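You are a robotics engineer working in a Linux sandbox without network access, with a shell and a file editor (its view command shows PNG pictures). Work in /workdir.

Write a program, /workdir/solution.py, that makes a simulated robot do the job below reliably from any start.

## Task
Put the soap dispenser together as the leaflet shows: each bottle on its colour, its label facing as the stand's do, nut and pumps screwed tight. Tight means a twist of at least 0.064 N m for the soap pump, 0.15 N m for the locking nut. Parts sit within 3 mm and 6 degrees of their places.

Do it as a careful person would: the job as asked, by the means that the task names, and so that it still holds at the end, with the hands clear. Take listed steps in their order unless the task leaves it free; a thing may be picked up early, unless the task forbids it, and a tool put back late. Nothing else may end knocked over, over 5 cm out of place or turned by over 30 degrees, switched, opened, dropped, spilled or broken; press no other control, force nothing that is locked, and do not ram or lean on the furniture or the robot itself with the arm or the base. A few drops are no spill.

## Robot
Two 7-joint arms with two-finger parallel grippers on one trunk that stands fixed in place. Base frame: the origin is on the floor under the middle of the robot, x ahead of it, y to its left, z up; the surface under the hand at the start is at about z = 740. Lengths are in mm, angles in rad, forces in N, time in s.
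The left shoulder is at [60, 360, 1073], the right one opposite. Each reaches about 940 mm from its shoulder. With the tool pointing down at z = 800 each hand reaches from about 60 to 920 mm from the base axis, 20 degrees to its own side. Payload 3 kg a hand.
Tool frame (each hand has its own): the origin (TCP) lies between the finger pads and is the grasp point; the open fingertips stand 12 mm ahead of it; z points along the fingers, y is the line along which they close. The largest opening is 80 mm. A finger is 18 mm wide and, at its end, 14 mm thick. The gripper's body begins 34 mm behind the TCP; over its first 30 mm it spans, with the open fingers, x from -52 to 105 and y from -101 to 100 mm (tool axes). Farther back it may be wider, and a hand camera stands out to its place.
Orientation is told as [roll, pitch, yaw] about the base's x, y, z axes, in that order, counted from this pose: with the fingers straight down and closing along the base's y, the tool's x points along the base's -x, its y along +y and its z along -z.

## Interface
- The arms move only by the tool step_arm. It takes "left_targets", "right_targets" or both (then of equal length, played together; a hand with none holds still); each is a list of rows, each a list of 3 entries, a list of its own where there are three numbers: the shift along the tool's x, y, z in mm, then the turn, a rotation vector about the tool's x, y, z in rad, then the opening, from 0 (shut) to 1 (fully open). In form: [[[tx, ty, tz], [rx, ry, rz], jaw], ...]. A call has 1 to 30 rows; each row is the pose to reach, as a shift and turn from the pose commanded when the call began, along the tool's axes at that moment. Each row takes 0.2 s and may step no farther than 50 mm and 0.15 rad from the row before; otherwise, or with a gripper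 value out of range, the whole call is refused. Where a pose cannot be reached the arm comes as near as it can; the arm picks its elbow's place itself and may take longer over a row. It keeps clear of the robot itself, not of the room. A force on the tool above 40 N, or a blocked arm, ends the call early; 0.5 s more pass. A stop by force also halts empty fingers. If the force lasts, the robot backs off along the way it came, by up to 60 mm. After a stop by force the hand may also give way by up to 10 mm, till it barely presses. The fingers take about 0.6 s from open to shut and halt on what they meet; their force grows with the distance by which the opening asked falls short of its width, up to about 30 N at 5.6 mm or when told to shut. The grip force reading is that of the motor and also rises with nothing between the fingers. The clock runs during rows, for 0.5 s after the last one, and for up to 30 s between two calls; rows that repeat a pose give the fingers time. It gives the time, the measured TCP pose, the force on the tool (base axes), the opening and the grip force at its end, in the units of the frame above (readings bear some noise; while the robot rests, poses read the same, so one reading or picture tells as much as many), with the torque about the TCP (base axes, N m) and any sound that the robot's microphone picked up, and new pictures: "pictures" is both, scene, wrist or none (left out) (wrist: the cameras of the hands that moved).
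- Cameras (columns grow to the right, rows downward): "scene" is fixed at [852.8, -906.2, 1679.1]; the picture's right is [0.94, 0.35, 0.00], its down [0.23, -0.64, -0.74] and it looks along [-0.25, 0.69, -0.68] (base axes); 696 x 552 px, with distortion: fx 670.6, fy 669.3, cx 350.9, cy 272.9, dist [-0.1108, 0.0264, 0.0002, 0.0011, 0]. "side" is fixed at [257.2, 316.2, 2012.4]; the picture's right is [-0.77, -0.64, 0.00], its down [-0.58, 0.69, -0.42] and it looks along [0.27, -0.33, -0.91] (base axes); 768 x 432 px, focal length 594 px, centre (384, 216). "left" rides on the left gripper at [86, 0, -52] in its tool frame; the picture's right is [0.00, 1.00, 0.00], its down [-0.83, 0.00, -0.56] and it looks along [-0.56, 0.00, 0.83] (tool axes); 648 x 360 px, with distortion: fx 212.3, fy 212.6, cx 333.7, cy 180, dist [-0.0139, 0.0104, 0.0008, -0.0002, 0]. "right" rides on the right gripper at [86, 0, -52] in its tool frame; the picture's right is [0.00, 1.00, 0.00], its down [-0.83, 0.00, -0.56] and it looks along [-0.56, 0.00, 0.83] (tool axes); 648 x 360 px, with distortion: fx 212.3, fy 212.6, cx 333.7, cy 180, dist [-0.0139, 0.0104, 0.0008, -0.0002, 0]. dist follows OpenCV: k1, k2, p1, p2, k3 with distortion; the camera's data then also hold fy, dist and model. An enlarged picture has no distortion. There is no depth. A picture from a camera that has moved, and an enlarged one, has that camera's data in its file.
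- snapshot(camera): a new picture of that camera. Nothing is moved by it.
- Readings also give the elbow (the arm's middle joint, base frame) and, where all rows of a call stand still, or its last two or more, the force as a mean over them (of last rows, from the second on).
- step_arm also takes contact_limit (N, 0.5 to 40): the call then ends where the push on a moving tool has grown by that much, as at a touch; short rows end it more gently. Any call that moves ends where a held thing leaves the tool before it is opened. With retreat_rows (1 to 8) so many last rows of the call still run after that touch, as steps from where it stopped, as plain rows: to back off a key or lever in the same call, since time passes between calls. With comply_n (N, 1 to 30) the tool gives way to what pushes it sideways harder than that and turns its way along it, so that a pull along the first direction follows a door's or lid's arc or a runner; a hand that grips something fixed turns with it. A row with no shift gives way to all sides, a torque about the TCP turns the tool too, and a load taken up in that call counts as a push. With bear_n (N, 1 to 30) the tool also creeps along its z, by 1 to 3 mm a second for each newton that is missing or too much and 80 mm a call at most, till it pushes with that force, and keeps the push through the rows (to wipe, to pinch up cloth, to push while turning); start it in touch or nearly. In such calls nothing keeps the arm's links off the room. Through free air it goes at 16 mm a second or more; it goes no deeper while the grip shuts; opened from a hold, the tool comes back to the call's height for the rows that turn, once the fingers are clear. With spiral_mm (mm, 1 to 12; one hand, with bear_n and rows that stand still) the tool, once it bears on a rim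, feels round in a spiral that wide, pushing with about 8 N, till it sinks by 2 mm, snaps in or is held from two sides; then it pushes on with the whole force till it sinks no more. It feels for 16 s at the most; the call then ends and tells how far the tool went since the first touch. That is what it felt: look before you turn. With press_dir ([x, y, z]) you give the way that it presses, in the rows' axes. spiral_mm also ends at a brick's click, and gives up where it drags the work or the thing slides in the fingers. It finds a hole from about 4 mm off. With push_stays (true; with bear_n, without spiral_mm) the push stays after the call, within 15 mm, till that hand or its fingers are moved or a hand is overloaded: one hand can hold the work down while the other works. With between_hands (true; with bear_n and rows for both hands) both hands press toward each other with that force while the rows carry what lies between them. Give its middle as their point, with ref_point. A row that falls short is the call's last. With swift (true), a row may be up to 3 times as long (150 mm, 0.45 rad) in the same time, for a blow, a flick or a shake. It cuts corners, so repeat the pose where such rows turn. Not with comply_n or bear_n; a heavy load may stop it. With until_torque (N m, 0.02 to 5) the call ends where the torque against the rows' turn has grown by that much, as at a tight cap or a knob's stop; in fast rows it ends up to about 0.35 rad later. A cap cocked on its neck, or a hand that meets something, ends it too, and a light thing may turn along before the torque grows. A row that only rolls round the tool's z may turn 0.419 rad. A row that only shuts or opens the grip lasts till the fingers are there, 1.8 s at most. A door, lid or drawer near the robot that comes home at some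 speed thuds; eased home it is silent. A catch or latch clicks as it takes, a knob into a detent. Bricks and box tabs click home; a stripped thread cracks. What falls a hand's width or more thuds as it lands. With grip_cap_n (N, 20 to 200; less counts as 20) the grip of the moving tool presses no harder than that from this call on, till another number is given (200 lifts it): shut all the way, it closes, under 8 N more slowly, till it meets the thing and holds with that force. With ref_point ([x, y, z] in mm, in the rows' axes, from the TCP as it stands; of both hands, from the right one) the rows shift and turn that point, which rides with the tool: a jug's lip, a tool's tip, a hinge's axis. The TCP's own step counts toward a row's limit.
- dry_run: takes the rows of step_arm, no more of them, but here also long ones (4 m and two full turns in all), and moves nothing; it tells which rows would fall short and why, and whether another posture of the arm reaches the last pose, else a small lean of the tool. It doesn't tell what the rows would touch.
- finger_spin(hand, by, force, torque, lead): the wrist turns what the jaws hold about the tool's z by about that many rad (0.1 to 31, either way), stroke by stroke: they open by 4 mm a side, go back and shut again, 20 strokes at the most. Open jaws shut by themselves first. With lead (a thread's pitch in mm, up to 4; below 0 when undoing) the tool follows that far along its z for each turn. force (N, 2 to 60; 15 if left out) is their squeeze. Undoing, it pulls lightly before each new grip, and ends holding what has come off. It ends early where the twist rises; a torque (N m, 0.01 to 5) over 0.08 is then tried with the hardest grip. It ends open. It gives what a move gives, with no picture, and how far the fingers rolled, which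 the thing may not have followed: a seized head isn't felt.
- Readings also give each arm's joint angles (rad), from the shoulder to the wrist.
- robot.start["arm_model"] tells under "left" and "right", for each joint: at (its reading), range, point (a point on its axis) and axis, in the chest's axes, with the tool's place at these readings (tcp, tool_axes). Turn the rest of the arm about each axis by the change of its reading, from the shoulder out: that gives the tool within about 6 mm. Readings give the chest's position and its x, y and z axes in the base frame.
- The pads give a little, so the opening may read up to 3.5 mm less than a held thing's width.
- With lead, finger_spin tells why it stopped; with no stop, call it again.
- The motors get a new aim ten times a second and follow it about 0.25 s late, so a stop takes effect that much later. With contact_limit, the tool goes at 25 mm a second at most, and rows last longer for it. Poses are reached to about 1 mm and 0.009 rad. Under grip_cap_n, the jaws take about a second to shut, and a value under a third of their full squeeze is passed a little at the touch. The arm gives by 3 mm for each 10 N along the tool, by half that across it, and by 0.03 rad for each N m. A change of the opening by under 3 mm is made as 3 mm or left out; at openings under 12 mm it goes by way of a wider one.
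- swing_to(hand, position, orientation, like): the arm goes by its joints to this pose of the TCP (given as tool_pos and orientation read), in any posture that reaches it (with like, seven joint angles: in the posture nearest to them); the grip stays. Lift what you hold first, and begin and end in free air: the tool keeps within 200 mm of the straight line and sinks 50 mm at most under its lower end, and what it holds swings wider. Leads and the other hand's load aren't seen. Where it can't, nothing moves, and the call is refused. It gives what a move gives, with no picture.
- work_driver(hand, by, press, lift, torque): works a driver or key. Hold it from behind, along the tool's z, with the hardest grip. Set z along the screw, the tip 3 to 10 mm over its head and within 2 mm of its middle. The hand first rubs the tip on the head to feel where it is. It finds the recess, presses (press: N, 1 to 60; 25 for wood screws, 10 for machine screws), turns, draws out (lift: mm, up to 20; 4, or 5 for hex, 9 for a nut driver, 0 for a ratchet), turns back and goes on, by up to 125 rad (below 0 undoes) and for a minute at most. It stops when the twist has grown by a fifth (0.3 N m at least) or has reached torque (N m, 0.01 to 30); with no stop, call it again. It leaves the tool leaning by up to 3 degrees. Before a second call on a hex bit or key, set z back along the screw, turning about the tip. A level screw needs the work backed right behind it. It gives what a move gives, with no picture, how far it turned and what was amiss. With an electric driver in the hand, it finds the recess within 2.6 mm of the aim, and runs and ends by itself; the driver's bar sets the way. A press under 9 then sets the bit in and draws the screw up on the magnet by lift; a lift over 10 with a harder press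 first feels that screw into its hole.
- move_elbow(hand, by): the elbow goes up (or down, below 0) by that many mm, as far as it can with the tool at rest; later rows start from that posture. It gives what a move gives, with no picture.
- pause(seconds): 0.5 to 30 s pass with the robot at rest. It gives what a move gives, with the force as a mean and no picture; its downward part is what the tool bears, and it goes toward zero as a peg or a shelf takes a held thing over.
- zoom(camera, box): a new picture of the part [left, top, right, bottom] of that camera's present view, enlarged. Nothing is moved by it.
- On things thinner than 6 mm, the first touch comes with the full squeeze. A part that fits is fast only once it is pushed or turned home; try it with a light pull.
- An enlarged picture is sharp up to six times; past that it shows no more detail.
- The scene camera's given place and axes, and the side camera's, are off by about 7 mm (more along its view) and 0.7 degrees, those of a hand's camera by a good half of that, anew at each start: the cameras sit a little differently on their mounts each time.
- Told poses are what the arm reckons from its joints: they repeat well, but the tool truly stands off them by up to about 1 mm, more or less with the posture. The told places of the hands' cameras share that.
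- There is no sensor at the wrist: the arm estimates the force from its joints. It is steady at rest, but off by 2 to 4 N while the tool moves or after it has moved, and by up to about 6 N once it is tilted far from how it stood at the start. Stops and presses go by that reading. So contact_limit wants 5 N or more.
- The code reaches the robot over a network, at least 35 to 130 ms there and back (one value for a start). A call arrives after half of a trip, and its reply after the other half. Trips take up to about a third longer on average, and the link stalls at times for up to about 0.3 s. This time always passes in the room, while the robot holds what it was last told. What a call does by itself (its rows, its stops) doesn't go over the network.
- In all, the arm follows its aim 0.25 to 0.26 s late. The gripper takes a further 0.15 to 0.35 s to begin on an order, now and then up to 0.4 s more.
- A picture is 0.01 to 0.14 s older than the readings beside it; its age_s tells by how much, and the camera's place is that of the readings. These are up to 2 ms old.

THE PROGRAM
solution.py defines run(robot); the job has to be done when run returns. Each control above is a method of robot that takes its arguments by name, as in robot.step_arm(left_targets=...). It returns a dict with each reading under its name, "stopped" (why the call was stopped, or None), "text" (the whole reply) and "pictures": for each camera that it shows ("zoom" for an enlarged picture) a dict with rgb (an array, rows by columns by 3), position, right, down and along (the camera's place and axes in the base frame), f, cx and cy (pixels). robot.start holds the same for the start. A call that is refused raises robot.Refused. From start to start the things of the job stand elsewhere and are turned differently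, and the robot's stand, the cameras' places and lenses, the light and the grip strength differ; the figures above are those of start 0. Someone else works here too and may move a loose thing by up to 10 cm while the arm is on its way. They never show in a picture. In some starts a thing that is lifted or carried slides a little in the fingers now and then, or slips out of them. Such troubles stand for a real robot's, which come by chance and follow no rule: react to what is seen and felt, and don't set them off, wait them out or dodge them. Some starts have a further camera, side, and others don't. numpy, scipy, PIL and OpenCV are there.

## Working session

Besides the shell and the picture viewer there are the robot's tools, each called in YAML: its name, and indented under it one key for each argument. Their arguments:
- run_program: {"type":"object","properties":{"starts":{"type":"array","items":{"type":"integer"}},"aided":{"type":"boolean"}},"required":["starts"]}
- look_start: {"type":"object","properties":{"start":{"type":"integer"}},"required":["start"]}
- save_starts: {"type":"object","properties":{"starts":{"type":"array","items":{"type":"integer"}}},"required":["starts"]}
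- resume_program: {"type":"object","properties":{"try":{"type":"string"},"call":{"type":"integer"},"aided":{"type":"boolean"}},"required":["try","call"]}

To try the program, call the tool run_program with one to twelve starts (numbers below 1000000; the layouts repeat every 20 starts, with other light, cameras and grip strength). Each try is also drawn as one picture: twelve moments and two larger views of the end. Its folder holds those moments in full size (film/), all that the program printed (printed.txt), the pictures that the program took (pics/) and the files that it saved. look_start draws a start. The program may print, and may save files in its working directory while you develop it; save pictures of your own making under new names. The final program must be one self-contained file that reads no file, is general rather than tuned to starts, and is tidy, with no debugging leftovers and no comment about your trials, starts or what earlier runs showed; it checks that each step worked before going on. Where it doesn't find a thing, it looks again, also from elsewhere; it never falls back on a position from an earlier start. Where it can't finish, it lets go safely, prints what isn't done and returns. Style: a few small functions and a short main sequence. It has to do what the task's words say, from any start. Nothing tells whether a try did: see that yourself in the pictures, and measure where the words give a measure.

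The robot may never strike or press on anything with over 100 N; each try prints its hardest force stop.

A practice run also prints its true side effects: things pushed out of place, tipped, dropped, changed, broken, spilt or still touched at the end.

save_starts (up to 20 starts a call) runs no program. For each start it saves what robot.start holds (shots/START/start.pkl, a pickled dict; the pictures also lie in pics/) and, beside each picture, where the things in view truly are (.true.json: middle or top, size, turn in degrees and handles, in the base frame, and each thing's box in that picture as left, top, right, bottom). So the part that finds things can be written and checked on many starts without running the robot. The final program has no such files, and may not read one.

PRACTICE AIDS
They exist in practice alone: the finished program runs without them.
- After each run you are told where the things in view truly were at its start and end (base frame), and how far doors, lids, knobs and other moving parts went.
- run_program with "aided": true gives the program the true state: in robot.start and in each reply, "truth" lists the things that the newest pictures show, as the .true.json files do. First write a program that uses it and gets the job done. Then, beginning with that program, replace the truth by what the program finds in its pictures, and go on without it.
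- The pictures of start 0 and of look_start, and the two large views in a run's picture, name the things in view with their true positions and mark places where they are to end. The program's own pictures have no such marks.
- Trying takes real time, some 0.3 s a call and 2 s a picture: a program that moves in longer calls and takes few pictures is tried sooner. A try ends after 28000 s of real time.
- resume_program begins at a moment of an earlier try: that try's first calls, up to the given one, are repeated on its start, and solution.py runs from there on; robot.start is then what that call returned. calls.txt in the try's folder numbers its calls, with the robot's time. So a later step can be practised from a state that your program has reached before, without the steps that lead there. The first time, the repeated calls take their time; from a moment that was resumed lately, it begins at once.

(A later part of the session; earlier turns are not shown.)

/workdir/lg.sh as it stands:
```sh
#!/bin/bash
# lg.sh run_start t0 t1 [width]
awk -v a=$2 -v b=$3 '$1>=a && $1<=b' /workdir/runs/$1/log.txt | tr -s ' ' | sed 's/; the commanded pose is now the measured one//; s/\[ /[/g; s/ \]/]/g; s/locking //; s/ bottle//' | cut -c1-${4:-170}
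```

```bash
cd /workdir && cat src/e_plan.py src/d_arm.py
```

```text
# ---------------------------------------------------------------- planning

TABLE = 740
TABLE_TOP = pose(TABLE * Z), [block(2000, 2000, -300, 0)]
CLEAR = TABLE + 195     # a height above everything but the leaflet
BLOCKED = 100           # what a pose costs at least if it touches something or is out of reach
LEEWAY = np.array([5, 9, 3, 0.14, 0.17, 0.14])      # how far the open hand may stand off a grip


def balls(prisms, small=2.0, step=7):
    """Balls (x, y, z, radius) that line prisms."""
    found = []
    for x, y, z0, z1, a, b, r in prisms:
        half = np.array([a, b, (z1 - z0) / 2])
        radius = min(max(r, small), half.min())
        cells = grid(*(np.linspace(-1, 1, int(np.ceil(2 * h / max(step, radius))) + 1) for h in half - radius))
        centres = cells[abs(cells).max(1) == 1] * (half - radius) + (x, y, (z0 + z1) / 2)
        found.append(np.c_[centres, np.full(len(centres), radius)])
    return np.vstack(found)


FINGER_BALLS = balls(fingers(0), 1, 9)
HAND_BALLS = np.r_[FINGER_BALLS, balls([block(20, 101, -42, -34)], 4, 11), balls(HAND[1:3], 3, 14),
                   balls([HAND[0], *HAND[3:]], 20), np.insert(outline(rod(40, -111, -111), step=9)[0], 3, 4, 1)]


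def hand_balls(T, opening, load=None):
    """The centres and radii of the balls of a hand and its load (in the tool's frame), for a batch of poses."""
    own = HAND_BALLS
    if load:
        extra = balls(load[1], 4, 14)
        own = np.r_[own, np.c_[carry(load[0], extra[:, :3]), extra[:, 3]]]
    side = np.sign(own[:, 1]) * (np.arange(len(own)) < len(FINGER_BALLS))
    return carry(T, own[:, :3] + np.multiply.outer(opening, np.outer(side / 2, Y))), own[:, 3]


def risk(centres, radii, bodies, rises=(0,)):
    """A cost for each set of balls that grows as they near bodies, there or on their way straight up."""
    cost, (x, y, z) = np.zeros(len(centres)), np.float32(np.moveaxis(centres, -1, 0)).copy()
    reach = np.float32(radii + 15)
    for T, prisms in bodies:
        corners = carry(T, np.vstack([grid((u - a, u + a), (v - b, v + b), ends) for u, v, *ends, a, b, _ in prisms]))
        low, high, gap = corners.min(0), corners.max(0), np.full(len(centres), 15.0)
        sets, near = np.nonzero((x > low[0] - reach) & (x < high[0] + reach) & (y > low[1] - reach) & (y < high[1] + reach)
                                & (z < high[2] + reach) & (cost < 4 * BLOCKED)[:, None])
        for rise in rises:
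            gaps = distance(centres[sets, near] + rise * Z, [(T, prisms)]) - radii[near]
            np.minimum.at(gap, sets, gaps)
            sets, near = sets[gap[sets] > -8], near[gap[sets] > -8]
        cost += (3 if prisms is GROUND else 10) * (1 / gap.clip(1) - 1 / 15) + (gap < 1) * (BLOCKED + 20 * (1 - gap))
    return cost


def hand_risk(T, opening, bodies):
    opening, cost = np.broadcast_to(opening, len(T)), np.full(len(T), np.inf)
    downward = np.flatnonzero(T[:, 2, 2] < -0.25)
    for some in np.array_split(downward, len(downward) // 400 + 1):
        cost[some] = risk(*hand_balls(T[some], opening[some]), bodies, (0, 10, 22, 40, 70)) + 2 * (1 + T[some, 2, 2])
    return cost


def posture_cost(arm, q, room, bodies):
    """What speaks against postures: joints near their ends, or a forearm near something."""
    cramp = np.where(room > 0.1, 0.6 / room.clip(0.1), BLOCKED + 10 + 3000 * (-room).clip(0))
    return cramp + risk(arm.chain.forearm(q), np.full(6, 75), bodies)


def reaching(arm, T, cost, bodies, count=150):
    """The costs of the cheapest tool poses with those of the arm's postures added, and these postures."""
    chosen = np.argsort(cost)[:min(count, (cost < 4 * BLOCKED).sum())]
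    total, q = np.full(len(T), np.inf), np.zeros((len(T), 7))
    q[chosen], room = arm.chain.solve(T[chosen])
    total[chosen] = cost[chosen] + posture_cost(arm, q[chosen], room, bodies)
    return total, q


@dataclass
class Grip:
    T: np.ndarray       # the tool's pose in the part's frame
    width: float
    cost: float
    firm: bool          # whether it holds the part truly enough to fit it
    skew: float = 0     # how far the shutting fingers are to turn the part
    off: np.ndarray = field(default_factory=lambda: np.zeros(6))    # how the open hand stands off T
    spare: float = 9    # how much wider than needed it opens

    @property
    def opening(self):
        return self.width + self.spare + 2 * abs(self.off[1])

    @property
    def taking(self):
        return self.T @ pose(self.off[:3], self.off[3:] + self.skew * Z) if self.skew or self.off.any() else self.T

    def holding(self, taking):
        """The tool's pose in the part's frame once the shutting fingers have drawn the part straight."""
        off = inverse(self.T) @ taking
        return self.T @ pose(off[:3, 3] * (1, 0, 1), turn_of(off) * Y)


def side_grips(height, width, back, spins, tilts, cost=0.0, firm=True, roll=0, skew=0):
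    """Grips across a part's axis, with the tool tilted away from that axis."""
    tools = pose(height * Z) @ attitudes(spins, np.add(tilts, 180), roll) @ pose(-back * Z)
    return [Grip(T, width, cost, firm, np.radians(skew)) for T in tools]


def grips(shape, T):
    """All the ways to hold a part that has this pose."""
    up = T[2, :3]
    level = ROUND + np.degrees(np.arctan2(up[1], up[0]))
    slant = np.outer((-1, 1), (8, 20, 35, 45, 55, 65, 75, 90, 105, 115, 125, 135)).ravel()
    if shape is BAR:
        return [Grip(pose(y * Y) @ grip.T, 51.5, abs(y) / 10, True, off=np.r_[aside * Y, 0, 0, 0])
                for y in (0, -31, 31, -85, 85) for aside in (-9, 0, 9) for grip in side_grips(15.5, 0, 0, (90, 270), 0)]
    if shape is NUT:
        steep = np.r_[0, slant[abs(slant) < 60]]
        if abs(up[2]) < 0.5:
            return side_grips(7.5, 24, 7.5, level, slant, 2) + [
                grip for width, roll in ((28, 0), (24, 90)) for skew in (0, -30, 30) for grip in
                side_grips(7.5, width, 7.5, level, (-120, -90, -60, 60, 90, 120), 4 + abs(skew) / 8, False, roll, skew)]
        return (side_grips(7.5, 24, 7.5, level, 0) + side_grips(7.5, 24, 7.5, level, slant, 2)
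                + side_grips(12, 24, 7.5, level, steep, 3) + side_grips(3, 24, 7.5, level, steep + 180, 3))
    if shape is PUMP:
        collar = side_grips(85, 30, 4.5, level, 0) + side_grips(85, 30, 4.5, level, slant, 1)
        if up[2] > 0.7:
            return collar
        lengthwise = [grip for skew in (0, -15, 15, -28, 28) for grip in
                      side_grips(95.5, 41 + abs(skew) / 4, 16.5, level, (-90, 90), 3 + abs(skew) / 5, False, 90, skew)]
        tube = [grip for height in (63, 46, 28, 10) for skew in (0, -25, 25) for grip in
                side_grips(height, 5 + abs(skew) / 3, 8, level[::12], slant, 8 + abs(skew) / 6 - height / 20, False, 0, skew)]
        return collar + lengthwise + tube
    return (side_grips(90, 42, 4, ROUND[::6], 0) + side_grips(113, 22, 3, level, 0, 5)
            + [grip for height in (90, 78, 50, 20, 6) for grip in side_grips(height, 42, 4, ROUND[::6], slant, 2 + abs(height - 78) / 20)])


def taking_costs(part, options, bodies, arms):
    """For each arm, what it costs to take the part by each of the grips, and its postures there."""
    tools = part.T @ [grip.taking for grip in options]
    cost = hand_risk(tools, [grip.opening for grip in options], [*bodies, part.body]) + 4 * abs(tools[:, 2, 1])
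    cost += [grip.cost + 2 * np.square(grip.off / LEEWAY).sum() for grip in options]
    for failed in part.failures:
        cost += 10 * np.exp(-np.square((tools - failed) / (0.6, 0.6, 0.6, 15)).sum((1, 2)))
    return map(np.array, zip(*(reaching(arm, tools, cost, bodies) for arm in arms)))


def eased(part, options, bodies, arms):
    """Grips that are a little off the best of these, so as to get at a part in a tight spot."""
    random = np.random.default_rng(len(part.failures))

    def varied(grip, stride):
        step = random.normal(0, stride, 7)
        return replace(grip, off=np.clip(grip.off + step[:6] * LEEWAY, -LEEWAY, LEEWAY), spare=np.clip(grip.spare + 6 * step[6], 3, 14))

    families = [[grip] for grip in options]
    for keep, stride in ((24, 0.5), (18, 0.4), (12, 0.3), (8, 0.2), (6, 0.15), (4, 0.1), (4, 0)):
        cost, _ = taking_costs(part, sum(families, []), bodies, arms)
        cost = cost.min(0).reshape(len(families), -1)
        options = [families[i][cost[i].argmin()] for i in np.argsort(cost.min(1))[:keep]]
        families = [[varied(grip, size) for size in np.linspace(0, 1.4 * stride, 360 // keep)] for grip in options]
    return options


@dataclass
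class Move:
    arm: "Arm"
    grip: Grip
    goal: np.ndarray        # where the part is to stand
    postures: tuple         # the arm's, as it takes the part and as it sets it down
    cost: float


def access(part, bodies, arms):
    """What it costs at least to take a part, up to the cost of a blocked grip."""
    return min(next(taking_costs(part, grips(part.shape, part.T), bodies, arms)).min(), BLOCKED)


def plan_move(part, goals, bodies, arms, fitting):
    """The cheapest way to take a part and set it at one of the goals, or None."""
    options = [grip for grip in grips(part.shape, part.T) if grip.firm or not fitting]
    options = [grip for goal in goals[:1] for grip, cost in zip(options, hand_risk(
        goal @ [grip.T for grip in options], [grip.opening for grip in options], [TABLE_TOP])) if cost < 2 * BLOCKED]
    if not options:
        return None
    costs, starts = taking_costs(part, options, bodies, arms)
    if costs.min() > 16 and not fitting:
        options = eased(part, options, bodies, arms)
        costs, starts = taking_costs(part, options, bodies, arms)
    chosen = np.argsort(costs.min(0))[:np.clip((costs.min(0) < BLOCKED).sum(), 1, 1500 // len(goals))]
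    which, where = grid(chosen, range(len(goals))).astype(int).T
    tools = np.vstack([goals @ options[i].holding(options[i].taking) for i in chosen])
    setting = hand_risk(tools, [options[i].width + 9 for i in which], bodies)
    moves = []
    for arm, cost, start in zip(arms, costs, starts):
        total, end = reaching(arm, tools, cost[which] + setting, bodies)
        total += 0.3 * abs(start[which] - arm.joints).max(1) + 0.3 * abs(start[which] - end).max(1)
        best = total.argmin()
        moves.append(Move(arm, options[which[best]], goals[where[best]], (start[which[best]], end[best]), total[best]))
    return min((move for move in moves if move.cost < BLOCKED), key=lambda move: move.cost, default=None)


def resting_places(part, board, bodies, tilt):
    """Poses at free spots of the table where a part may be set down with its axis at that angle from the vertical."""
    axis = part.T[:3, 2]
    tipping = spun(unit(np.cross(Z, axis + 1e-3 * X)), tilt - np.arccos(axis[2].clip(-1, 1)))
    attitude = tipping @ pose(turn=turn_of(part.T)) @ pose(np.negative(part.shape.middle))
    spots = np.r_[grid((-280, -260, -240), np.arange(-440, 441, 20), 0), grid(np.arange(-220, 0, 20), (-440, -400, 400, 440), 0)]
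    spots = carry(board, spots) * (1, 1, 0) + (TABLE - carry(attitude, part.shape.hull)[:, 2].min()) * Z
    others = [body for body in bodies if body[1] is not GROUND]
    liking = distance(spots, others).clip(0, 160) - abs(spots[:, 0] - 520) / 8 - abs(spots[:, 1] - part.T[1, 3]) / 12
    places = (pose(spots[apart(spots, liking, 110, 4)])[:, None] @ attitudes(ROUND[::2]) @ attitude).reshape(-1, 4, 4)
    hulls = carry(places, part.shape.hull)
    return places[(distance(hulls, others).min(1) > 30) & (distance(hulls, [(board, GROUND[1:])]).min(1) > 20)]


def way_up(arm, T, q, bodies):
    """The pose and posture by which the arm best comes to T from the clear height, or leaves it."""
    centres, radii = arm.balls(T)
    shifts = grid((0, -35, -70), (0, -45, 45), max(0, CLEAR - (centres[:, 2] - radii).min()))
    q, room = arm.chain.follow(np.tile(q, (len(shifts), 1)), pose(shifts) @ T, 14)
    cost = posture_cost(arm, q, room, bodies) + length(shifts[:, :2]) / 12
    cost += np.max([risk(*arm.balls(pose(share * shifts) @ T), bodies) for share in (0.2, 0.4, 0.6, 0.8, 1)], 0)
    return pose(shifts[cost.argmin()]) @ T, q[cost.argmin()]


def detour(arm, end, bodies):
    """No posture if the straight swing from the arm's posture to the end is clear, else one to swing through."""
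    def cost(*postures):
        q = np.vstack([np.linspace(a, b, 4 + int(6 * abs(b - a).max()))[1:] for a, b in zip(postures, postures[1:])])[:-1]
        tools = arm.chain.forward(q)[0]
        centres, radii = arm.balls(tools)
        sag = tools[[0, -1], 2, 3].min() - tools[:, 2, 3]
        return (risk(centres, radii + 8, bodies) + risk(arm.chain.forearm(q), np.full(6, 75), bodies) + sag.clip(0) / 5).max()

    if cost(arm.joints, end) < 5:
        return []
    middle = (arm.joints + end) / 2
    shifts = grid((0, -80, -160), 0, (50, 120, 200))
    vias, _ = arm.chain.follow(np.tile(middle, (len(shifts), 1)), pose(shifts) @ arm.chain.forward(middle[None])[0])
    return [vias[np.argmin([cost(arm.joints, via, end) for via in vias] + length(shifts) / 100)]]


# ---------------------------------------------------------------- kinematics

class Chain:
    """Forward and inverse kinematics of one arm, for batches of postures."""

    def __init__(self, model, chest):
        self.zero = np.array(model["at"])
        self.low, self.high = np.array(model["range"]).T
        self.points = carry(chest, np.array(model["point"] + [model["tcp"]]))
        self.axes = unit(np.array(model["axis"])) @ chest[:3, :3].T
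        self.tool = chest[:3, :3] @ Rotation.from_matrix(np.array(model["tool_axes"]).T).as_matrix()

    def forward(self, q):
        """The tool's poses, and the joints' points and axes."""
        R, at = np.tile(np.eye(3), (len(q), 1, 1)), np.tile(self.points[0], (len(q), 1))
        points, axes = [], []
        for axis, link, angle in zip(self.axes, np.diff(self.points, axis=0), (q - self.zero).T[..., None, None]):
            points.append(at)
            axes.append(R @ axis)
            K = np.cross(np.eye(3), axis)
            R = R @ (np.eye(3) + np.sin(angle) * K + (1 - np.cos(angle)) * (K @ K))
            at = at + R @ link
        T = np.tile(np.eye(4), (len(q), 1, 1))
        T[:, :3, :3], T[:, :3, 3] = R @ self.tool, at
        return T, np.stack(points, 1), np.stack(axes, 1)

    def follow(self, q, goals, steps=8, relax=0.0):
        """The postures that q leads to at the goals, and their room to the joints' ends (below 0: out of reach)."""
        low = np.maximum(self.low, [-9, -9, -9, 0.62, -9, -9, -9])
        high = np.minimum(self.high, [9, 9, 9, 9, 9, 2.6, 9])
        for step in range(steps + 1):
            T, points, axes = self.forward(q)
            turn = np.cross(T[:, :3, :3], goals[:, :3, :3], axis=1).sum(2) / 2
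            facing = (T[:, :3, :3] * goals[:, :3, :3]).sum((1, 2)) > 1
            error = np.c_[(goals[:, :3, 3] - T[:, :3, 3]) / 300, np.where(facing[:, None], turn, unit(turn))]
            if step == steps:
                return q, np.where(length(error) < 0.004, np.minimum(q - low, high - q).min(1), -length(error))
            J = np.concatenate([np.cross(axes, T[:, None, :3, 3] - points) / 300, axes], 2)
            ease = np.exp(3 * (low - q)) - np.exp(3 * (q - high)) - 0.15 * q * [0, 0, 1, 0, 0.3, 0, 0]
            ease *= relax * (step < steps - 4)
            error -= np.einsum("nji,nj->ni", J, ease)
            move = ease + (J @ np.linalg.solve(np.swapaxes(J, 1, 2) @ J + 0.003 * np.eye(6), error[..., None]))[..., 0]
            q = np.clip(q + move / np.maximum(1, abs(move).max(1) / 0.5)[:, None], low, high)

    def solve(self, goals):
        """A roomy, elbow-up posture for each goal."""
        way = goals[:, :3, 3] - 150 * goals[:, :3, 2] - self.points[0]
        bearing, sense = np.arctan2(way[:, 1], way[:, 0]), self.axes[0, 2]
        heading = np.arctan2(-goals[:, 1, 0] - goals[:, 0, 1], goals[:, 1, 1] - goals[:, 0, 0])
        middle = (self.low[6] + self.high[6]) / 2
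        seed = np.tile([0, 0.3, 0, 2.0, 0, 0.9, 0.0], (len(goals), 1))
        seed[:, 0] = sense * bearing
        seed[:, 6] = middle + wrapped(sense * (bearing - heading) - middle)
        q, room = self.follow(seed, goals, 20, 0.5)
        for elbow in (0.9, -0.9):
            cramped = np.flatnonzero(room < 0.3)
            other, more = self.follow(seed[cramped] + [elbow, 0.3, -elbow, 0, 0, 0, 0], goals[cramped], 20, 0.5)
            better = more > room[cramped]
            q[cramped[better]], room[cramped[better]] = other[better], more[better]
        return q, room

    def wound(self, q):
        """How far the wrist stands clockwise of the middle of its range."""
        return (q[..., 6] - (self.low[6] + self.high[6]) / 2) * (self.axes[6] @ self.tool[:, 2])

    def forearm(self, q):
        """Points from the elbow to the wrist."""
        points = self.forward(q)[1]
        return np.linspace(points[:, 3], points[:, 4], 6, axis=1)
```

```bash
cd /workdir && ./lg.sh 027_start32 800 835 190; echo; ./lg.sh 027_start37 552 585 190
```

```text
800 . 554 r step_ 6 [541.1 -440.2 956.3] e [-0.5 -0.2 0.] F [0.7 0.4 -1.6] Tz -0.01 w 28.8 g33 j7 -0.4
803 . 555 r swing 0 [648.6 -330.6 1007.7] e [-0.2 -0.2 -0.2] F [0.6 0.5 -2.] Tz -0.02 w 28.8 g33 j7 -1.1
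805 . 556 r swing 0 [699.5 -39.9 1021.6] e [-0. 0. 0.1] F [-1.2 -1.2 -1.8] Tz 0.17 w 28.8 g34 j7 -2.0
805 inhand pump v 226 share 0.69 0.68 [-0.5 -0. 0.1 0.2 1.1 0.4] kept [703.8 -39.8 1020.1] tilt0 yaw-120 TRUE [705.0, -37.0, 992.0] y149 t1
805 refit check_stand stand v [227] share 0.68 [703.8 -39.8 761.6] tilt0 yaw-0 d[0. 0. 0.] r[-0. -0. -0.] TRUE [705.0, -40.0, 813.0] y-90 t0
807 . 559 r step_ 3 [699.3 -40.6 989.] e [-0.2 -0.7 -0.5] F [0.7 -0.8 -1.4] Tz 0.23 w 28.8 g32 j7 -2.0
807 inhand pump v 228 share 0.68 0.69 [-0.8 -0.3 -0. 0. 0.8 0.4] kept [703.6 -40.5 987.5] tilt0 yaw-120 TRUE [705.0, -37.0, 960.0] y148 t1
807 refit check_stand stand v [229] share 0.67 [703.3 -39.5 761.6] tilt0 yaw0 d[-0.5 0.3 -0.] r[-0. -0. 0.2] TRUE [705.0, -40.0, 813.0] y-90 t0
808 . 562 r step_ 1 [698.7 -39. 989.3] e [-0.3 0.6 -0.2] F [0. -0.6 -0.6] Tz 0.17 w 28.8 g33 j7 -2.0
815 . 563 r step_ 30 contact_limit [699.5 -39.7 885.4] e [0.5 -0.1 3.4] F [-0.1 0.5 -1.7] Tz 0.01 w 28.8 g33 j7 -2.0 stopped in row 30 (right hand): the force on the tool changed by as much 
817 . 564 r step_ 1 [699.5 -39.7 885.4] e [0. 0. 0.] F [-0.4 0.6 -2.1] Tz 0.02 w 37.8 g0 j7 -2.0
818 . 565 r step_ 4 [671.9 -40.3 897.7] e [-0.4 0.1 -0.3] F [0. -0.2 -2.7] Tz 0.12 w 37.8 g0 j7 -2.0
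819 . 566 r step_ 1 [672.2 -40.6 917.3] e [-0.1 -0.2 -0.7] F [-0.8 1.1 -2.5] Tz -0.02 w 37.8 g0 j7 -2.0
820 . 568 r step_ 2 [671.8 -39.7 961.8] e [-0.5 0.7 -0.4] F [1.4 -0.5 -2.9] Tz 0.1 w 37.8 g0 j7 -2.0
820 refit withdraw pump v [230, 231] share 0.63 [702.7 -39.2 883.6] tilt0 yaw-118 d[-1.1 0.4 -0.3] r[0.1 0.1 1.7] TRUE [706.0, -37.0, 856.0] y149 t0
820 orient [702.7 -39.2 883.6] tilt0 yaw-123 sure 1.00
820 refit check_stand stand v [232] share 0.69 [703.6 -39.3 761.6] tilt0 yaw-0 d[0.3 0.1 -0.] r[-0. 0. -0.1] TRUE [705.0, -40.0, 813.0] y-90 t0
822 . 571 r step_ 1 [671.9 -39.9 961.6] e [-0.4 0.5 -0.6] F [1.5 -0.5 -2.9] Tz 0.11 w 43.8 g0 j7 -2.0
825 . 572 r swing 0 [616.7 -65.3 1016.5] e [-0.1 -0.3 0.3] F [1.1 -0.6 -3.8] Tz -0.02 w 43.8 g0 j7 -1.5
827 . 573 r swing 0 [702.7 -39.1 947.] e [-0. 0.1 0.] F [-0.1 0.2 -0.3] Tz 0.12 w 43.8 g0 j7 -1.2
827 refit close_in pump v [233] share 0.61 [704.3 -39.5 883.3] tilt0 yaw-122 d[1.5 -0.3 -0.3] r[0. 0. 0.8] TRUE [706.0, -37.0, 856.0] y149 t0
828 . 575 r step_ 2 [704. -39.5 932.9] e [-0.3 -0. 0.1] F [-0.3 -0.2 0.] Tz 0.0 w 43.8 g0 j7 -1.3
828 refit close_in pump v [233, 234] share 0.58 [704.2 -39.2 883.1] tilt0 yaw-121 d[-0.1 0.3 -0.2] r[0. 0. 1.] TRUE [706.0, -37.0, 856.0] y149 t0
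830 . 577 r step_ 1 [704. -39.4 932.9] e [-0.2 -0.2 0.1] F [0. -0.2 0.4] Tz 0.02 w 43.8 g0 j7 -1.3
832 . 578 r step_ 10 contact_limit [703.9 -39.2 888.] e [-0.3 -0. 0.4] F [1.2 -0.2 0.4] Tz 0.02 w 43.8 g0 j7 -1.3
834 . 579 r step_ 1 [703.8 -39.2 888.] e [-0.4 -0. 0.4] F [1.3 -0.3 0.4] Tz 0.02 w 29.5 g20 j7 -1.3
834 orient [704.2 -39.2 883.1] tilt0 yaw-120 sure 1.00
835 . 580 r step_ 2 [704. -38.9 888.8] e [-0.2 0.3 -1.8] F [-1.7 0.2 -4.1] Tz -0.27 w 29.0 g17 j7 -1.6

556 . 374 r swing 0 [654. 9.1 1022.9] e [0.4 0.4 -0.4] F [-1. -1.2 1.] Tz 0.03 w 29.2 g21 j7 -1.1
556 inhand pump v 138 share 0.69 0.69 [-0.8 0.2 0.7 0. 0.1 -0.1] kept [655. 11.2 1019.6] tilt0 yaw-60 TRUE [653.0, 13.0, 991.0] y-144 t1
556 refit check_stand stand v [139] share 0.66 [654.6 11.1 761.6] tilt0 yaw0 d[0. 0.3 -0.] r[-0. 0. 0.2] TRUE [655.0, 10.0, 813.0] y-90 t0
558 . 377 r step_ 3 [654.2 9. 991.2] e [0.6 0. -0.1] F [0.9 -1.7 0.8] Tz 0.27 w 29.2 g21 j7 -1.1
558 inhand pump v 140 share 0.7 0.7 [-0.3 0.1 0.7 -0.1 0.3 -0.1] kept [655.3 11.1 987.9] tilt0 yaw-60 TRUE [653.0, 12.0, 960.0] y-144 t1
558 refit check_stand stand v [141] share 0.67 [654.6 11.2 761.6] tilt0 yaw0 d[-0.1 0.1 -0.] r[0. -0. 0.] TRUE [655.0, 10.0, 813.0] y-90 t0
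559 . 380 r step_ 1 [654. 9.2 991.3] e [0.5 0.1 -0.] F [0.8 -1.6 0.8] Tz 0.27 w 29.2 g21 j7 -1.1
566 . 381 r step_ 30 contact_limit [654.2 9.4 887.4] e [0.7 0.3 3.6] F [-0.4 -0.5 1.7] Tz 0.18 w 29.2 g21 j7 -1.3 stopped in row 30 (right hand): the force on the tool changed by as much as 
567 . 382 r step_ 1 [654.2 9.5 887.5] e [0. 0.1 0.1] F [-0.4 -1.2 0.4] Tz 0.14 w 38.2 g0 j7 -1.3
569 . 383 r step_ 4 [646.2 -5.6 912.1] e [-0.2 0.4 0.2] F [-0.9 -1.6 0.7] Tz 0.03 w 38.2 g0 j7 -1.3
569 . 384 r step_ 1 [645.9 -5.8 930.7] e [-0.5 0.2 -1.2] F [-0.9 -2.4 0.1] Tz 0.11 w 38.2 g0 j7 -1.2
570 . 386 r step_ 1 [646.2 -6.3 956.2] e [-0.2 -0.3 -0.6] F [-1.5 -0.9 -0.2] Tz 0.03 w 38.2 g0 j7 -1.2
570 refit withdraw pump v [142, 143] share 0.66 [654.5 10.4 883.8] tilt0 yaw-64 d[-0.7 -1.1 -0.4] r[-0.2 0.1 -4.4] TRUE [653.0, 12.0, 856.0] y-145 t0
570 orient [654.5 10.4 883.8] tilt0 yaw-60 sure 1.00
570 refit check_stand stand v [144] share 0.62 [654.4 10.7 761.6] tilt0 yaw-0 d[-0.1 -0.5 0.] r[0. 0. -0.3] TRUE [655.0, 10.0, 813.0] y-90 t0
572 . 389 r step_ 1 [646.1 -5.9 956.5] e [-0.3 0.1 -0.3] F [-0.6 -0.2 0.2] Tz -0.03 w 44.1 g0 j7 -1.2
574 . 390 r swing 0 [654.8 9.8 946.7] e [0.3 -0.6 -0.3] F [-1. 0.5 -0.3] Tz 0.03 w 44.1 g0 j7 -1.5
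574 refit close_in pump v [145] share 0.59 [654.7 9.9 883.5] tilt0 yaw-58 d[0.1 -0.4 -0.2] r[0. 0. 1.9] TRUE [653.0, 12.0, 856.0] y-145 t0
575 . 392 r step_ 2 [654.7 10.9 933.1] e [0. 1. 0.1] F [-0.1 -0.5 1.5] Tz 0.18 w 44.1 g0 j7 -1.5
575 refit close_in pump v [145, 146] share 0.59 [654.5 10.2 883.1] tilt0 yaw-56 d[-0.2 0.3 -0.4] r[0. 0. 2.5] TRUE [653.0, 12.0, 856.0] y-145 t0
576 . 394 r step_ 1 [654.7 10.9 933.3] e [0.2 0.7 0.3] F [0. 0.2 1.] Tz 0.2 w 44.1 g0 j7 -1.6
579 . 395 r step_ 10 contact_limit [655.1 10.3 887.8] e [0.6 0.1 0.2] F [-0.7 -0.6 1.7] Tz 0.0 w 44.1 g0 j7 -1.6
580 . 396 r step_ 1 [654.9 10.6 887.7] e [0.4 0.4 0.1] F [-0.8 -0.6 1.8] Tz 0.0 w 29.4 g21 j7 -1.6
580 orient [654.5 10.2 883.1] tilt0 yaw-56 sure 1.00
582 . 397 r step_ 2 [653.4 10.1 888.8] e [-1.1 -0.1 -1.8] F [-0.5 -0.6 0.4] Tz 0.18 w 28.8 g21 j7 -2.0
583 . 398 r step_ 1 [654.2 10.3 888.3] e [-0.3 0.1 0.7] F [-0.9 -0.5 3.5] Tz 0.19 w 28.8 g21 j7 -2.0
585 . 399 r step_ 10 until_torque [653.7 10.7 886.5] e [-0.8 0.5 0.7] F [0.1 1.1 4.7] Tz 0.13 w 28.8 g21 j7 1.5
```

```bash
cd /workdir && cat src/c_vision.py; cat mock.py
```

```text
# ---------------------------------------------------------------- seeing

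def ramp(value, no, yes):
    return np.clip(2 * (value - no) / (yes - no) - 1, -1, 1)


def disc(size):
    return cv2.getStructuringElement(cv2.MORPH_ELLIPSE, (size, size))


def blot(grey):
    """How much darker a patch is than what lies round it on all sides."""
    grey = cv2.morphologyEx(np.minimum(grey, -0.4), cv2.MORPH_OPEN, disc(5))
    lines = np.ones((1, 61)), np.ones((61, 1)), np.eye(43), np.eye(43)[::-1]
    return np.sort([cv2.morphologyEx(grey, cv2.MORPH_CLOSE, np.uint8(line)) for line in lines], 0)[:2].mean(0) - grey


def told_pose(picture):
    return pose(picture["position"], turn_of(np.c_[picture["right"], picture["down"], picture["along"]]))


class View:
    """An enlarged picture from a hand's camera."""

    def __init__(self, picture, arm, wide):
        self.rgb, self.arm, self.hand, self.wide = picture["rgb"], arm, arm.bodies(), wide
        self.f, self.centre = picture["f"], np.array([picture["cx"], picture["cy"]]) - 0.5
        self.told, self.tool = told_pose(picture), arm.T

    @property
    def T(self):
        return self.told @ self.arm.mount

    def project(self, local):
        return self.f * local[..., :2] / np.maximum(local[..., 2:], 1) + self.centre

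    def shows(self, pixels):
        inside = (pixels > 1) & (pixels < np.array(self.rgb.shape[1::-1]) - 2)
        return inside[..., 0] & inside[..., 1]

    def sees(self, points, bodies):
        eye = self.T[:3, 3]
        seen = self.shows(self.project(carry(inverse(self.T), points)))
        if seen.any():
            seen[seen] = first_hit(eye, points[seen] - eye, [*bodies, *self.hand]) > 1
        return seen

    def has_in_sight(self, shape, T, others):
        return self.sees(carry(T, shape.rims[0]), [(T, shape.solids), *others]).mean() > 0.12

    def colours(self, points, bodies):
        pixels = self.project(carry(inverse(self.T), points[self.sees(points, bodies)]))
        return self.rgb[tuple(np.round(pixels).astype(int).T[::-1])].astype(float)

    @cached_property
    def likeness(self):
        """For each look, how much each pixel has it, from -1 to 1. The pale table top serves as white."""
        rgb = cv2.GaussianBlur(self.rgb.astype(np.float32), (0, 0), 0.8) + 1
        palest = rgb.min(2)
        low, high = np.percentile(palest, (65, 92))
        rgb /= np.median(rgb[(palest >= low) & (palest <= high)], axis=0)
        hue, strength, value = cv2.split(cv2.cvtColor(rgb, cv2.COLOR_RGB2HSV))
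        grey = np.log(rgb.mean(2))

        def tinted(first, last, least):
            return np.minimum(ramp(np.minimum(hue - first, last - hue), -3, 3), ramp(strength, least - 0.08, least + 0.08))

        looks = {colour: tinted(*bounds) for colour, bounds in HUES.items()}
        streak = np.minimum(ramp(cv2.morphologyEx(grey, cv2.MORPH_TOPHAT, disc(9)), 0.03, 0.2), ramp(strength, 0.36, 0.26))
        looks.update(
            paint=np.max(list(looks.values()), 0), wood=tinted(20, 40, 0.35), plain=ramp(strength, 0.25, 0.08),
            brass=cv2.morphologyEx(tinted(33, 55, 0.35), cv2.MORPH_CLOSE, disc(7)),
            paper=np.minimum(tinted(10, 50, 0.16), ramp(strength, 0.5, 0.4)),
            dark=np.minimum(ramp(blot(grey), 0, 0.45), ramp(strength, 0.55, 0.4)),
            streak=cv2.dilate(np.minimum(streak, ramp(value, 0.3, 0.6)), disc(3)),
            edge=ramp(cv2.morphologyEx(grey, cv2.MORPH_GRADIENT, disc(5)), 0.05, 0.3))
        return {look: cv2.GaussianBlur(image, (0, 0), 1).astype(np.float16) for look, image in looks.items()}

    def depths(self, bodies):
        """The depth of the known bodies at every fourth pixel; what lies beyond them all is left out."""
        rows, columns = (np.arange(2, size, 4) for size in self.rgb.shape[:2])
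        rays = (grid(columns, rows, self.f) - (*self.centre, 0)) / self.f @ self.T[:3, :3].T
        depths = first_hit(self.T[:3, 3], rays, [*bodies, *self.hand], 0.5).reshape(len(columns), -1).T
        return np.nan_to_num(depths, posinf=0) if bodies else depths

    def edges_near(self, pixels, across, spread, shading):
        """How far across each contour point an edge lies, and how sure that is."""
        stride = max(0.5, spread / 4)
        steps = stride * np.arange(-14, 15)
        (left, top), (right, bottom) = np.maximum(0, [pixels.min(0) - 18 * stride, pixels.max(0) + 18 * stride]).astype(int)
        image = cv2.GaussianBlur(np.sqrt(np.float32(self.rgb[top:bottom, left:right])), (0, 0), max(0.7, stride))
        lines = pixels[:, None] - (left, top) + steps[:, None] * across[:, None]
        beside = (1 + stride) * across[:, None, ::-1] * (1, -1)
        profile = sum(cv2.remap(image, np.float32(lines + k * beside), None, cv2.INTER_LINEAR, None, cv2.BORDER_REPLICATE)
                      for k in (-1, 0, 1)) / 3
        change = profile[:, 4:] - profile[:, :-4]
        grey = change.mean(2, keepdims=True)
        energy = length(2 * (change - grey) + shading * grey) ** 2
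        peak = (energy[:, 1:-1] >= energy[:, 2:]) & (energy[:, 1:-1] > energy[:, :-2])
        strength = peak * (energy / (energy + 4))[:, 1:-1] * np.exp(-0.5 * (steps[3:-3] / spread) ** 2)
        total = strength.sum(1)
        return strength @ steps[3:-3] / (total + 1e-9), total / (total + 0.15)


def align(shape, views, placed, slack, spreads, others=()):
    """Least-squares values, each within about its slack, that lay the shape's edges on the pictures' edges.

    placed(values, view) gives the poses of the shape and the camera. Also tells the share of edges that show.
    """
    values, share = np.zeros(len(slack)), 0
    for spread in spreads:
        normal, pull, found = np.diag(1 / np.square(slack)), -values / np.square(slack), []
        for view in views:
            T, camera = np.broadcast_arrays(*placed(values + 1e-4 * np.eye(len(slack) + 1)[:, 1:], view))
            relative, eye = inverse(camera) @ T, camera[0, :3, 3]
            points, tangents = shape.contour(point(inverse(T[0]), eye))
            seen = view.sees(carry(view.T @ relative[0], points), [(view.T @ relative[0], shape.solids), *others])
            if seen.sum() < 8:
                continue
            local = carry(relative, points[seen])
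            pixels = view.project(local)
            across = unit(view.project(local[0] + 0.1 * tangents[seen] @ relative[0, :3, :3].T) - pixels[0])[:, ::-1] * (1, -1)
            sigma = max(1.0, spread * view.f / np.median(local[0, :, 2]))
            offset, sure = view.edges_near(pixels[0], across, sigma, shape.shading)
            slope = ((pixels[1:] - pixels[0]) * across).sum(2) / 1e-4
            normal += slope * sure @ slope.T / sigma ** 2
            pull += slope * sure @ offset / sigma ** 2
            found.extend(sure)
        values += np.linalg.solve(normal, pull)
        share = sum(found) / (len(found) + 10)
    return values, share


def calibrate(stand, views, arms, play, spread):
    """Fit the stand's place and each camera's place on its mount, within that play at the tool, to all pictures at once."""
    def mount(values, arm):
        own = values[..., 6 * arms.index(arm) + 6:]
        return nudged(arm.mount, own[..., :6], inverse(arm.camera @ arm.mount)[:3, 3])

    def placed(values, view):
        return nudged(stand, values[..., :6]), view.told @ mount(values, view.arm)

    slack = [5, 5, 0.02, 1e-5, 1e-5, 0.03] + [play, play, play, 0.01, 0.01, 0.01] * len(arms)
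    values, share = align(WORKPLACE, views, placed, slack, np.geomspace(spread, 0.4, 8 + spread))
    for arm in arms:
        arm.mount = mount(values, arm)
    return nudged(stand, values[:6]), share


def zero_on_pads(arm, views):
    """Shift a camera on its mount so that the pads of its open hand show where they are."""
    step, _ = align(PADS, views, lambda step, view: (view.tool, view.T @ pose(step)), (3, 3, 3), np.geomspace(3, 0.2, 10))
    arm.mount = arm.mount @ pose(step)


def fit(shape, T, views, others, slack=(5, 5, 5, 0.2, 0.2, 0.2), spreads=(3, 2, 2, 1.4, 1, 0.7, 0.5, 0.4)):
    """The pose near T that suits the pictures best, and the share of the edges that show there."""
    views = [view for view in views if view.sees(carry(T, shape.rims[0]), []).any()]
    values, share = align(shape, views, lambda step, view: (nudged(T, step, shape.middle), view.T), slack, spreads, others)
    return nudged(T, values, shape.middle), share


def shown(shape, T, views, others, spread=0.4):
    """The share of a shape's edges that show where this pose puts them."""
    return fit(shape, T, views, others, [1e-3] * 6, [spread])[1]


def by_mark(shape, T, views, others):
    """Of the poses with the same outline, the one whose mark shows best, and by how much it beats the next."""
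    mark, scores = shape.mark, []
    for turned in T @ mark.turns:
        total, count = 0, 0.3
        for view in views:
            squarely = unit(point(inverse(turned), view.T[:3, 3]) - mark.points.mean(0)) @ mark.facing
            if squarely > 0.2:
                inner, outer = (mark.tone(view.colours(carry(turned, points), others)) for points in (mark.points, mark.around))
                if len(inner) > 0.4 * len(mark.points) and len(outer) > 2:
                    contrast, weight = np.percentile(inner, 25) - np.percentile(outer, 75), squarely * (0.3 if view.wide else 1)
                    total, count = total + weight * ramp(contrast, 0, mark.contrast), count + weight
        scores.append(total / count)
    return T @ mark.turns[np.argmax(scores)], np.diff(np.sort(scores))[-1]


def by_nozzle(T, views, others):
    """A pump's pose, spun to where the edges of its nozzle show best."""
    views = [view for view in views if view.sees(carry(T, outline(rod(18, 111, 111))[0]), others).any()]
    shares = np.array([shown(NOZZLE, turned, views, others, 0.6) for turned in T @ NOZZLE.rests])
    best = NOZZLE.rests[shares.argmax()]
    offsets = turn_of(inverse(best) @ NOZZLE.rests)[:, 2]
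    return T @ best @ spun(Z, np.average(offsets, weights=(abs(offsets) < 0.25) * (shares ** 8 + 1e-12)))


def orient(shape, T, views, others):
    if shape is PUMP:
        return by_nozzle(T, views, others), 1
    return by_mark(shape, T, views, others) if shape.mark else (T, 1)


class Evidence:
    """What several views say about the look of points that no known body hides."""

    def __init__(self, views, bodies):
        self.bodies = bodies
        self.sights = [(view, inverse(view.T), view.depths(bodies)) for view in views if view.wide]

    def at(self, look, points):
        total, count, listed = 0, 0, points.reshape(-1, 3)
        for view, T, depths in self.sights:
            local = carry(T, listed)
            pixels = view.project(local)
            seen = view.shows(pixels)
            column, row = (pixels.T * seen + 0.5).astype(int)
            seen &= local[:, 2] < depths[row // 4, column // 4]
            total, count = total + seen * view.likeness[look][row, column].astype(np.float32), count + seen
        total[count == 0] = -3 * (distance(listed[count == 0], self.bodies) < 0)
        return (total / (count + 1.5)).reshape(points.shape[:-1])

    def of(self, shape, T):
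        return np.mean([self.at(look, carry(T, points)).mean(-1) for look, points in shape.looks.items()], 0)


def apart(points, scores, gap, count):
    """Indices of the best points, none within gap of a better one."""
    order, chosen = np.argsort(-scores)[:20000], []
    while len(order) and len(chosen) < count:
        chosen.append(order[0])
        order = order[length(points[order] - points[order[0]]) > gap]
    return chosen


def guesses(shape, evidence, spots, count=4):
    """The likeliest distinct poses of a shape whose middle is at one of the spots, by random hill climbing."""
    random = np.random.default_rng(0)
    spots = spots[apart(spots, evidence.at(next(iter(shape.looks)), spots), 7, 400 if shape.flat else 120)]
    T = (pose(spots)[:, None] @ shape.rests @ pose(np.negative(shape.middle))).reshape(-1, 4, 4)
    ends = np.vstack(list(shape.looks.values()))[[0, -1]]
    turn = 1 / length(ends - shape.middle).max()
    scale = np.array([1, 1, 0, 0, 0, turn] if shape.flat else [1, 1, 1, 1.5 * turn, 1.5 * turn, 1.5 * turn])
    score = evidence.of(shape, T)
    for keep, stride in ((60, 6), (30, 4), (16, 2.5), (8, 1.5), (count, 0.8)):
        T = T[apart(carry(T, ends).reshape(-1, 6), score, 22, keep)]
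        for _ in range(5):
            steps = random.normal(0, stride, (len(T), 16, 6)) * scale * np.linspace(0, 1, 16)[:, None]
            trials = nudged(T[:, None], steps, shape.middle)
            scores = evidence.of(shape, trials)
            T, score = trials[range(len(T)), scores.argmax(1)], scores.max(1)
    return T[np.argsort(-score)]


def find(shape, views, spots, others, last):
    """The best pose of a shape among the spots or at its last pose, and a score from -1 to 1."""
    evidence = Evidence(views, others)
    slack = (5, 5, 1, 0.003, 0.003, 0.1) if shape.flat else (3, 3, 3, 0.3, 0.3, 0.3)

    def best(poses):
        fits = [fit(shape, T, views, others, slack) for T in poses if T is not None]
        return max(((T, (evidence.of(shape, T) + 2 * share - 1) / 2) for T, share in fits), key=lambda found: found[1])

    T, score = best([*guesses(shape, evidence, spots), last])
    return best(pose(point(T, NUT.middle)) @ NUT.rests @ pose(np.negative(NUT.middle))) if shape is NUT else (T, score)
"""kinematic mock: perfect perception, tests planning logic"""
import os
os.environ['OPENBLAS_NUM_THREADS']='1'
import time,sys,pickle,glob,traceback
for f in sorted(glob.glob('src/[a-h]_*.py')): exec(compile(open(f).read(),f,'exec'))
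np.set_printoptions(suppress=True,linewidth=200,precision=1)
F=pickle.load(open('found.pkl','rb'));W={}
class Robot:
    class Refused(Exception): pass
    def __init__(s,k):
        s.start=pickle.load(open(f'shots/{k}/start.pkl','rb'));s.t=0
        s.ch={n:Chain(s.start['arm_model'][n],pose(s.start['chest position'])) for n in('left','right')}
        s.q={n:np.array(s.start[n+'_joint angles']) for n in s.ch};s.w={n:80 for n in s.ch};s.tz=0
    def reply(s,stopped=None):
        r=dict(stopped=stopped,text='',time_s=s.t)
        for n in s.ch:
            T=s.ch[n].forward(s.q[n][None])[0][0]
            r.update({n+'_tool_pos':T[:3,3],n+'_orientation':Rotation.from_matrix((T@DOWN)[:3,:3]).as_euler('xyz'),n+'_joint angles':s.q[n],n+'_grip_width':s.w[n],n+'_torque':[0,0,s.tz],n+'_contact_force':[0,0,0]})
        return r
    def swing_to(s,hand,position,orientation,like):
        b=W['b'];a=b.arms[hand=='right']
        q,room=s.ch[hand].follow(np.array([like]),(pose(position,Rotation.from_euler('xyz',orientation).as_rotvec())@DOWN)[None],20)
        if room[0]<0: raise s.Refused('reach')
        T=s.ch[hand].forward(np.linspace(s.q[hand],q[0],30))[0];P=T[:,:3,3]
        r=risk(*a.balls(T),b.bodies(*[W.get('p')]*bool(a.load))+b.arms[hand=='left'].bodies()).max()
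        u=unit(P[-1]-P[0]);dev=length(np.cross(P-P[0],u)).max();sink=min(P[0,2],P[-1,2])-P[:,2].min()
        if r>20 or dev>200 or sink>50: W['o']+=f' SWING(r{r:.0f},d{dev:.0f},s{sink:.0f})'
        s.q[hand]=q[0];s.t+=3;return s.reply()
    def step_arm(s,left_targets=None,right_targets=None,**k):
        n='left' if left_targets else 'right';rows=left_targets or right_targets;T0=s.ch[n].forward(s.q[n][None])[0][0];s.t+=.7
        assert len(rows)<=30
        if 'contact_limit' in k and s.w[n] and rows[0][2]==0: rows=rows[:-1] or rows
        for sh,tu,j in rows:
            T=T0@pose(sh,tu);q,room=s.ch[n].follow(s.q[n][None],T[None],5);s.q[n]=q[0];s.t+=.2
            w=j*80 or W['w'];s.t+=1.*(w!=s.w[n]);s.w[n]=w
            if j: s.tz=0
            if len(rows)==1 and abs(tu[2]-.06)<1e-6: s.tz=.4
        if room[0]<-.01: W['o']+=f' SHORT({-room[0]*300:.0f})'
        return s.reply()
    def finger_spin(s,hand,by,torque): s.w[hand]=38;return s.reply('the twist at the wrist rose to the torque asked for')
    def zoom(s,camera,box):
        W['pics']+=1;return dict(s.reply(),pictures={'zoom':s.start['pictures'][camera]})
def survey(s):
    W['b']=s;L=W['L'];s.board=L[0].copy();s.board[2,3]=BOARD;s.stand.T=s.board;s.stand.lost=False
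    for t,T in zip(s.things[1:],L[1:]): t.T=s.grounded(t,T);t.lost=False
    list(s.stations());return []
Bench.survey=survey
Evidence.at=lambda s,c,p:-abs(p[:,1]-W['b'].board[1,3]-PLACES[list(HUES).index(c)])
def align(shape,views,placed,slack,*a): return np.zeros(len(slack)),.7
def fit(shape,T,*a): return T,.7
def orient(shape,T,*a): return T,1
def spot(s,t,*a): W['o']+=' SEARCH'*t.lost;t.lost=False;return True
Bench.spot=spot
_take,_screw,_withdraw=take,screw,withdraw
def take(b,p,arm,g,*a):
    W.update(w=g.width,p=p);W['o']+=f' {p.name.replace("locking ","")[:2]}:{arm.name[0]}{g.width:.0f}/{np.degrees(np.arccos(-(p.T@g.taking)[2,2].clip(-1,1))):.0f}'+'*'*int(g.off[0]!=0);return _take(b,p,arm,g,*a)
def screw(b,p):
    seat=b.seat(p)
    W.update(w=THREADS[p.shape].width,seat=seat[2,3]+THREADS[p.shape].height,end=seat);W['o']+='|';return _screw(b,p)
def withdraw(b,p,*a):
    p.T=W.pop('end') if 'end' in W else b.grounded(p,p.T);return _withdraw(b,p,*a)
_mi=Mishap.__init__
def mi(s,*a): _mi(s,*a);W['o']+=f' MISHAP({a[0][:40]})'
Mishap.__init__=mi
def one(k):
    W.update(o=f'{k}',L=F[k%20],pics=0);r=Robot(k%20);t=time.time()
    if k>=20:
        rg=np.random.default_rng(k);W['L']=[pose([rg.choice([655,705,755])-F[k%20][0][0,3],rg.choice([-90,-40,10,60,110])-F[k%20][0][1,3],0])@T for T in F[k%20]];W['o']+=str(W['L'][0][:2,3])
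    globals()['print']=lambda *a: W.update(o=W['o']+' '+a[0][:100]*('assembled' not in a[0]))
    try: run(r)
    except Exception: W['o']+=traceback.format_exc()[-700:]
    sys.stdout.write(W['o']+f' sim{r.t:.0f} pics{W["pics"]} cpu{time.time()-t:.0f}\n');sys.stdout.flush()
if __name__=='__main__':
    from multiprocessing import Pool
    Pool(2).map(one,[int(a) for a in sys.argv[1:]] or range(20),1)
```

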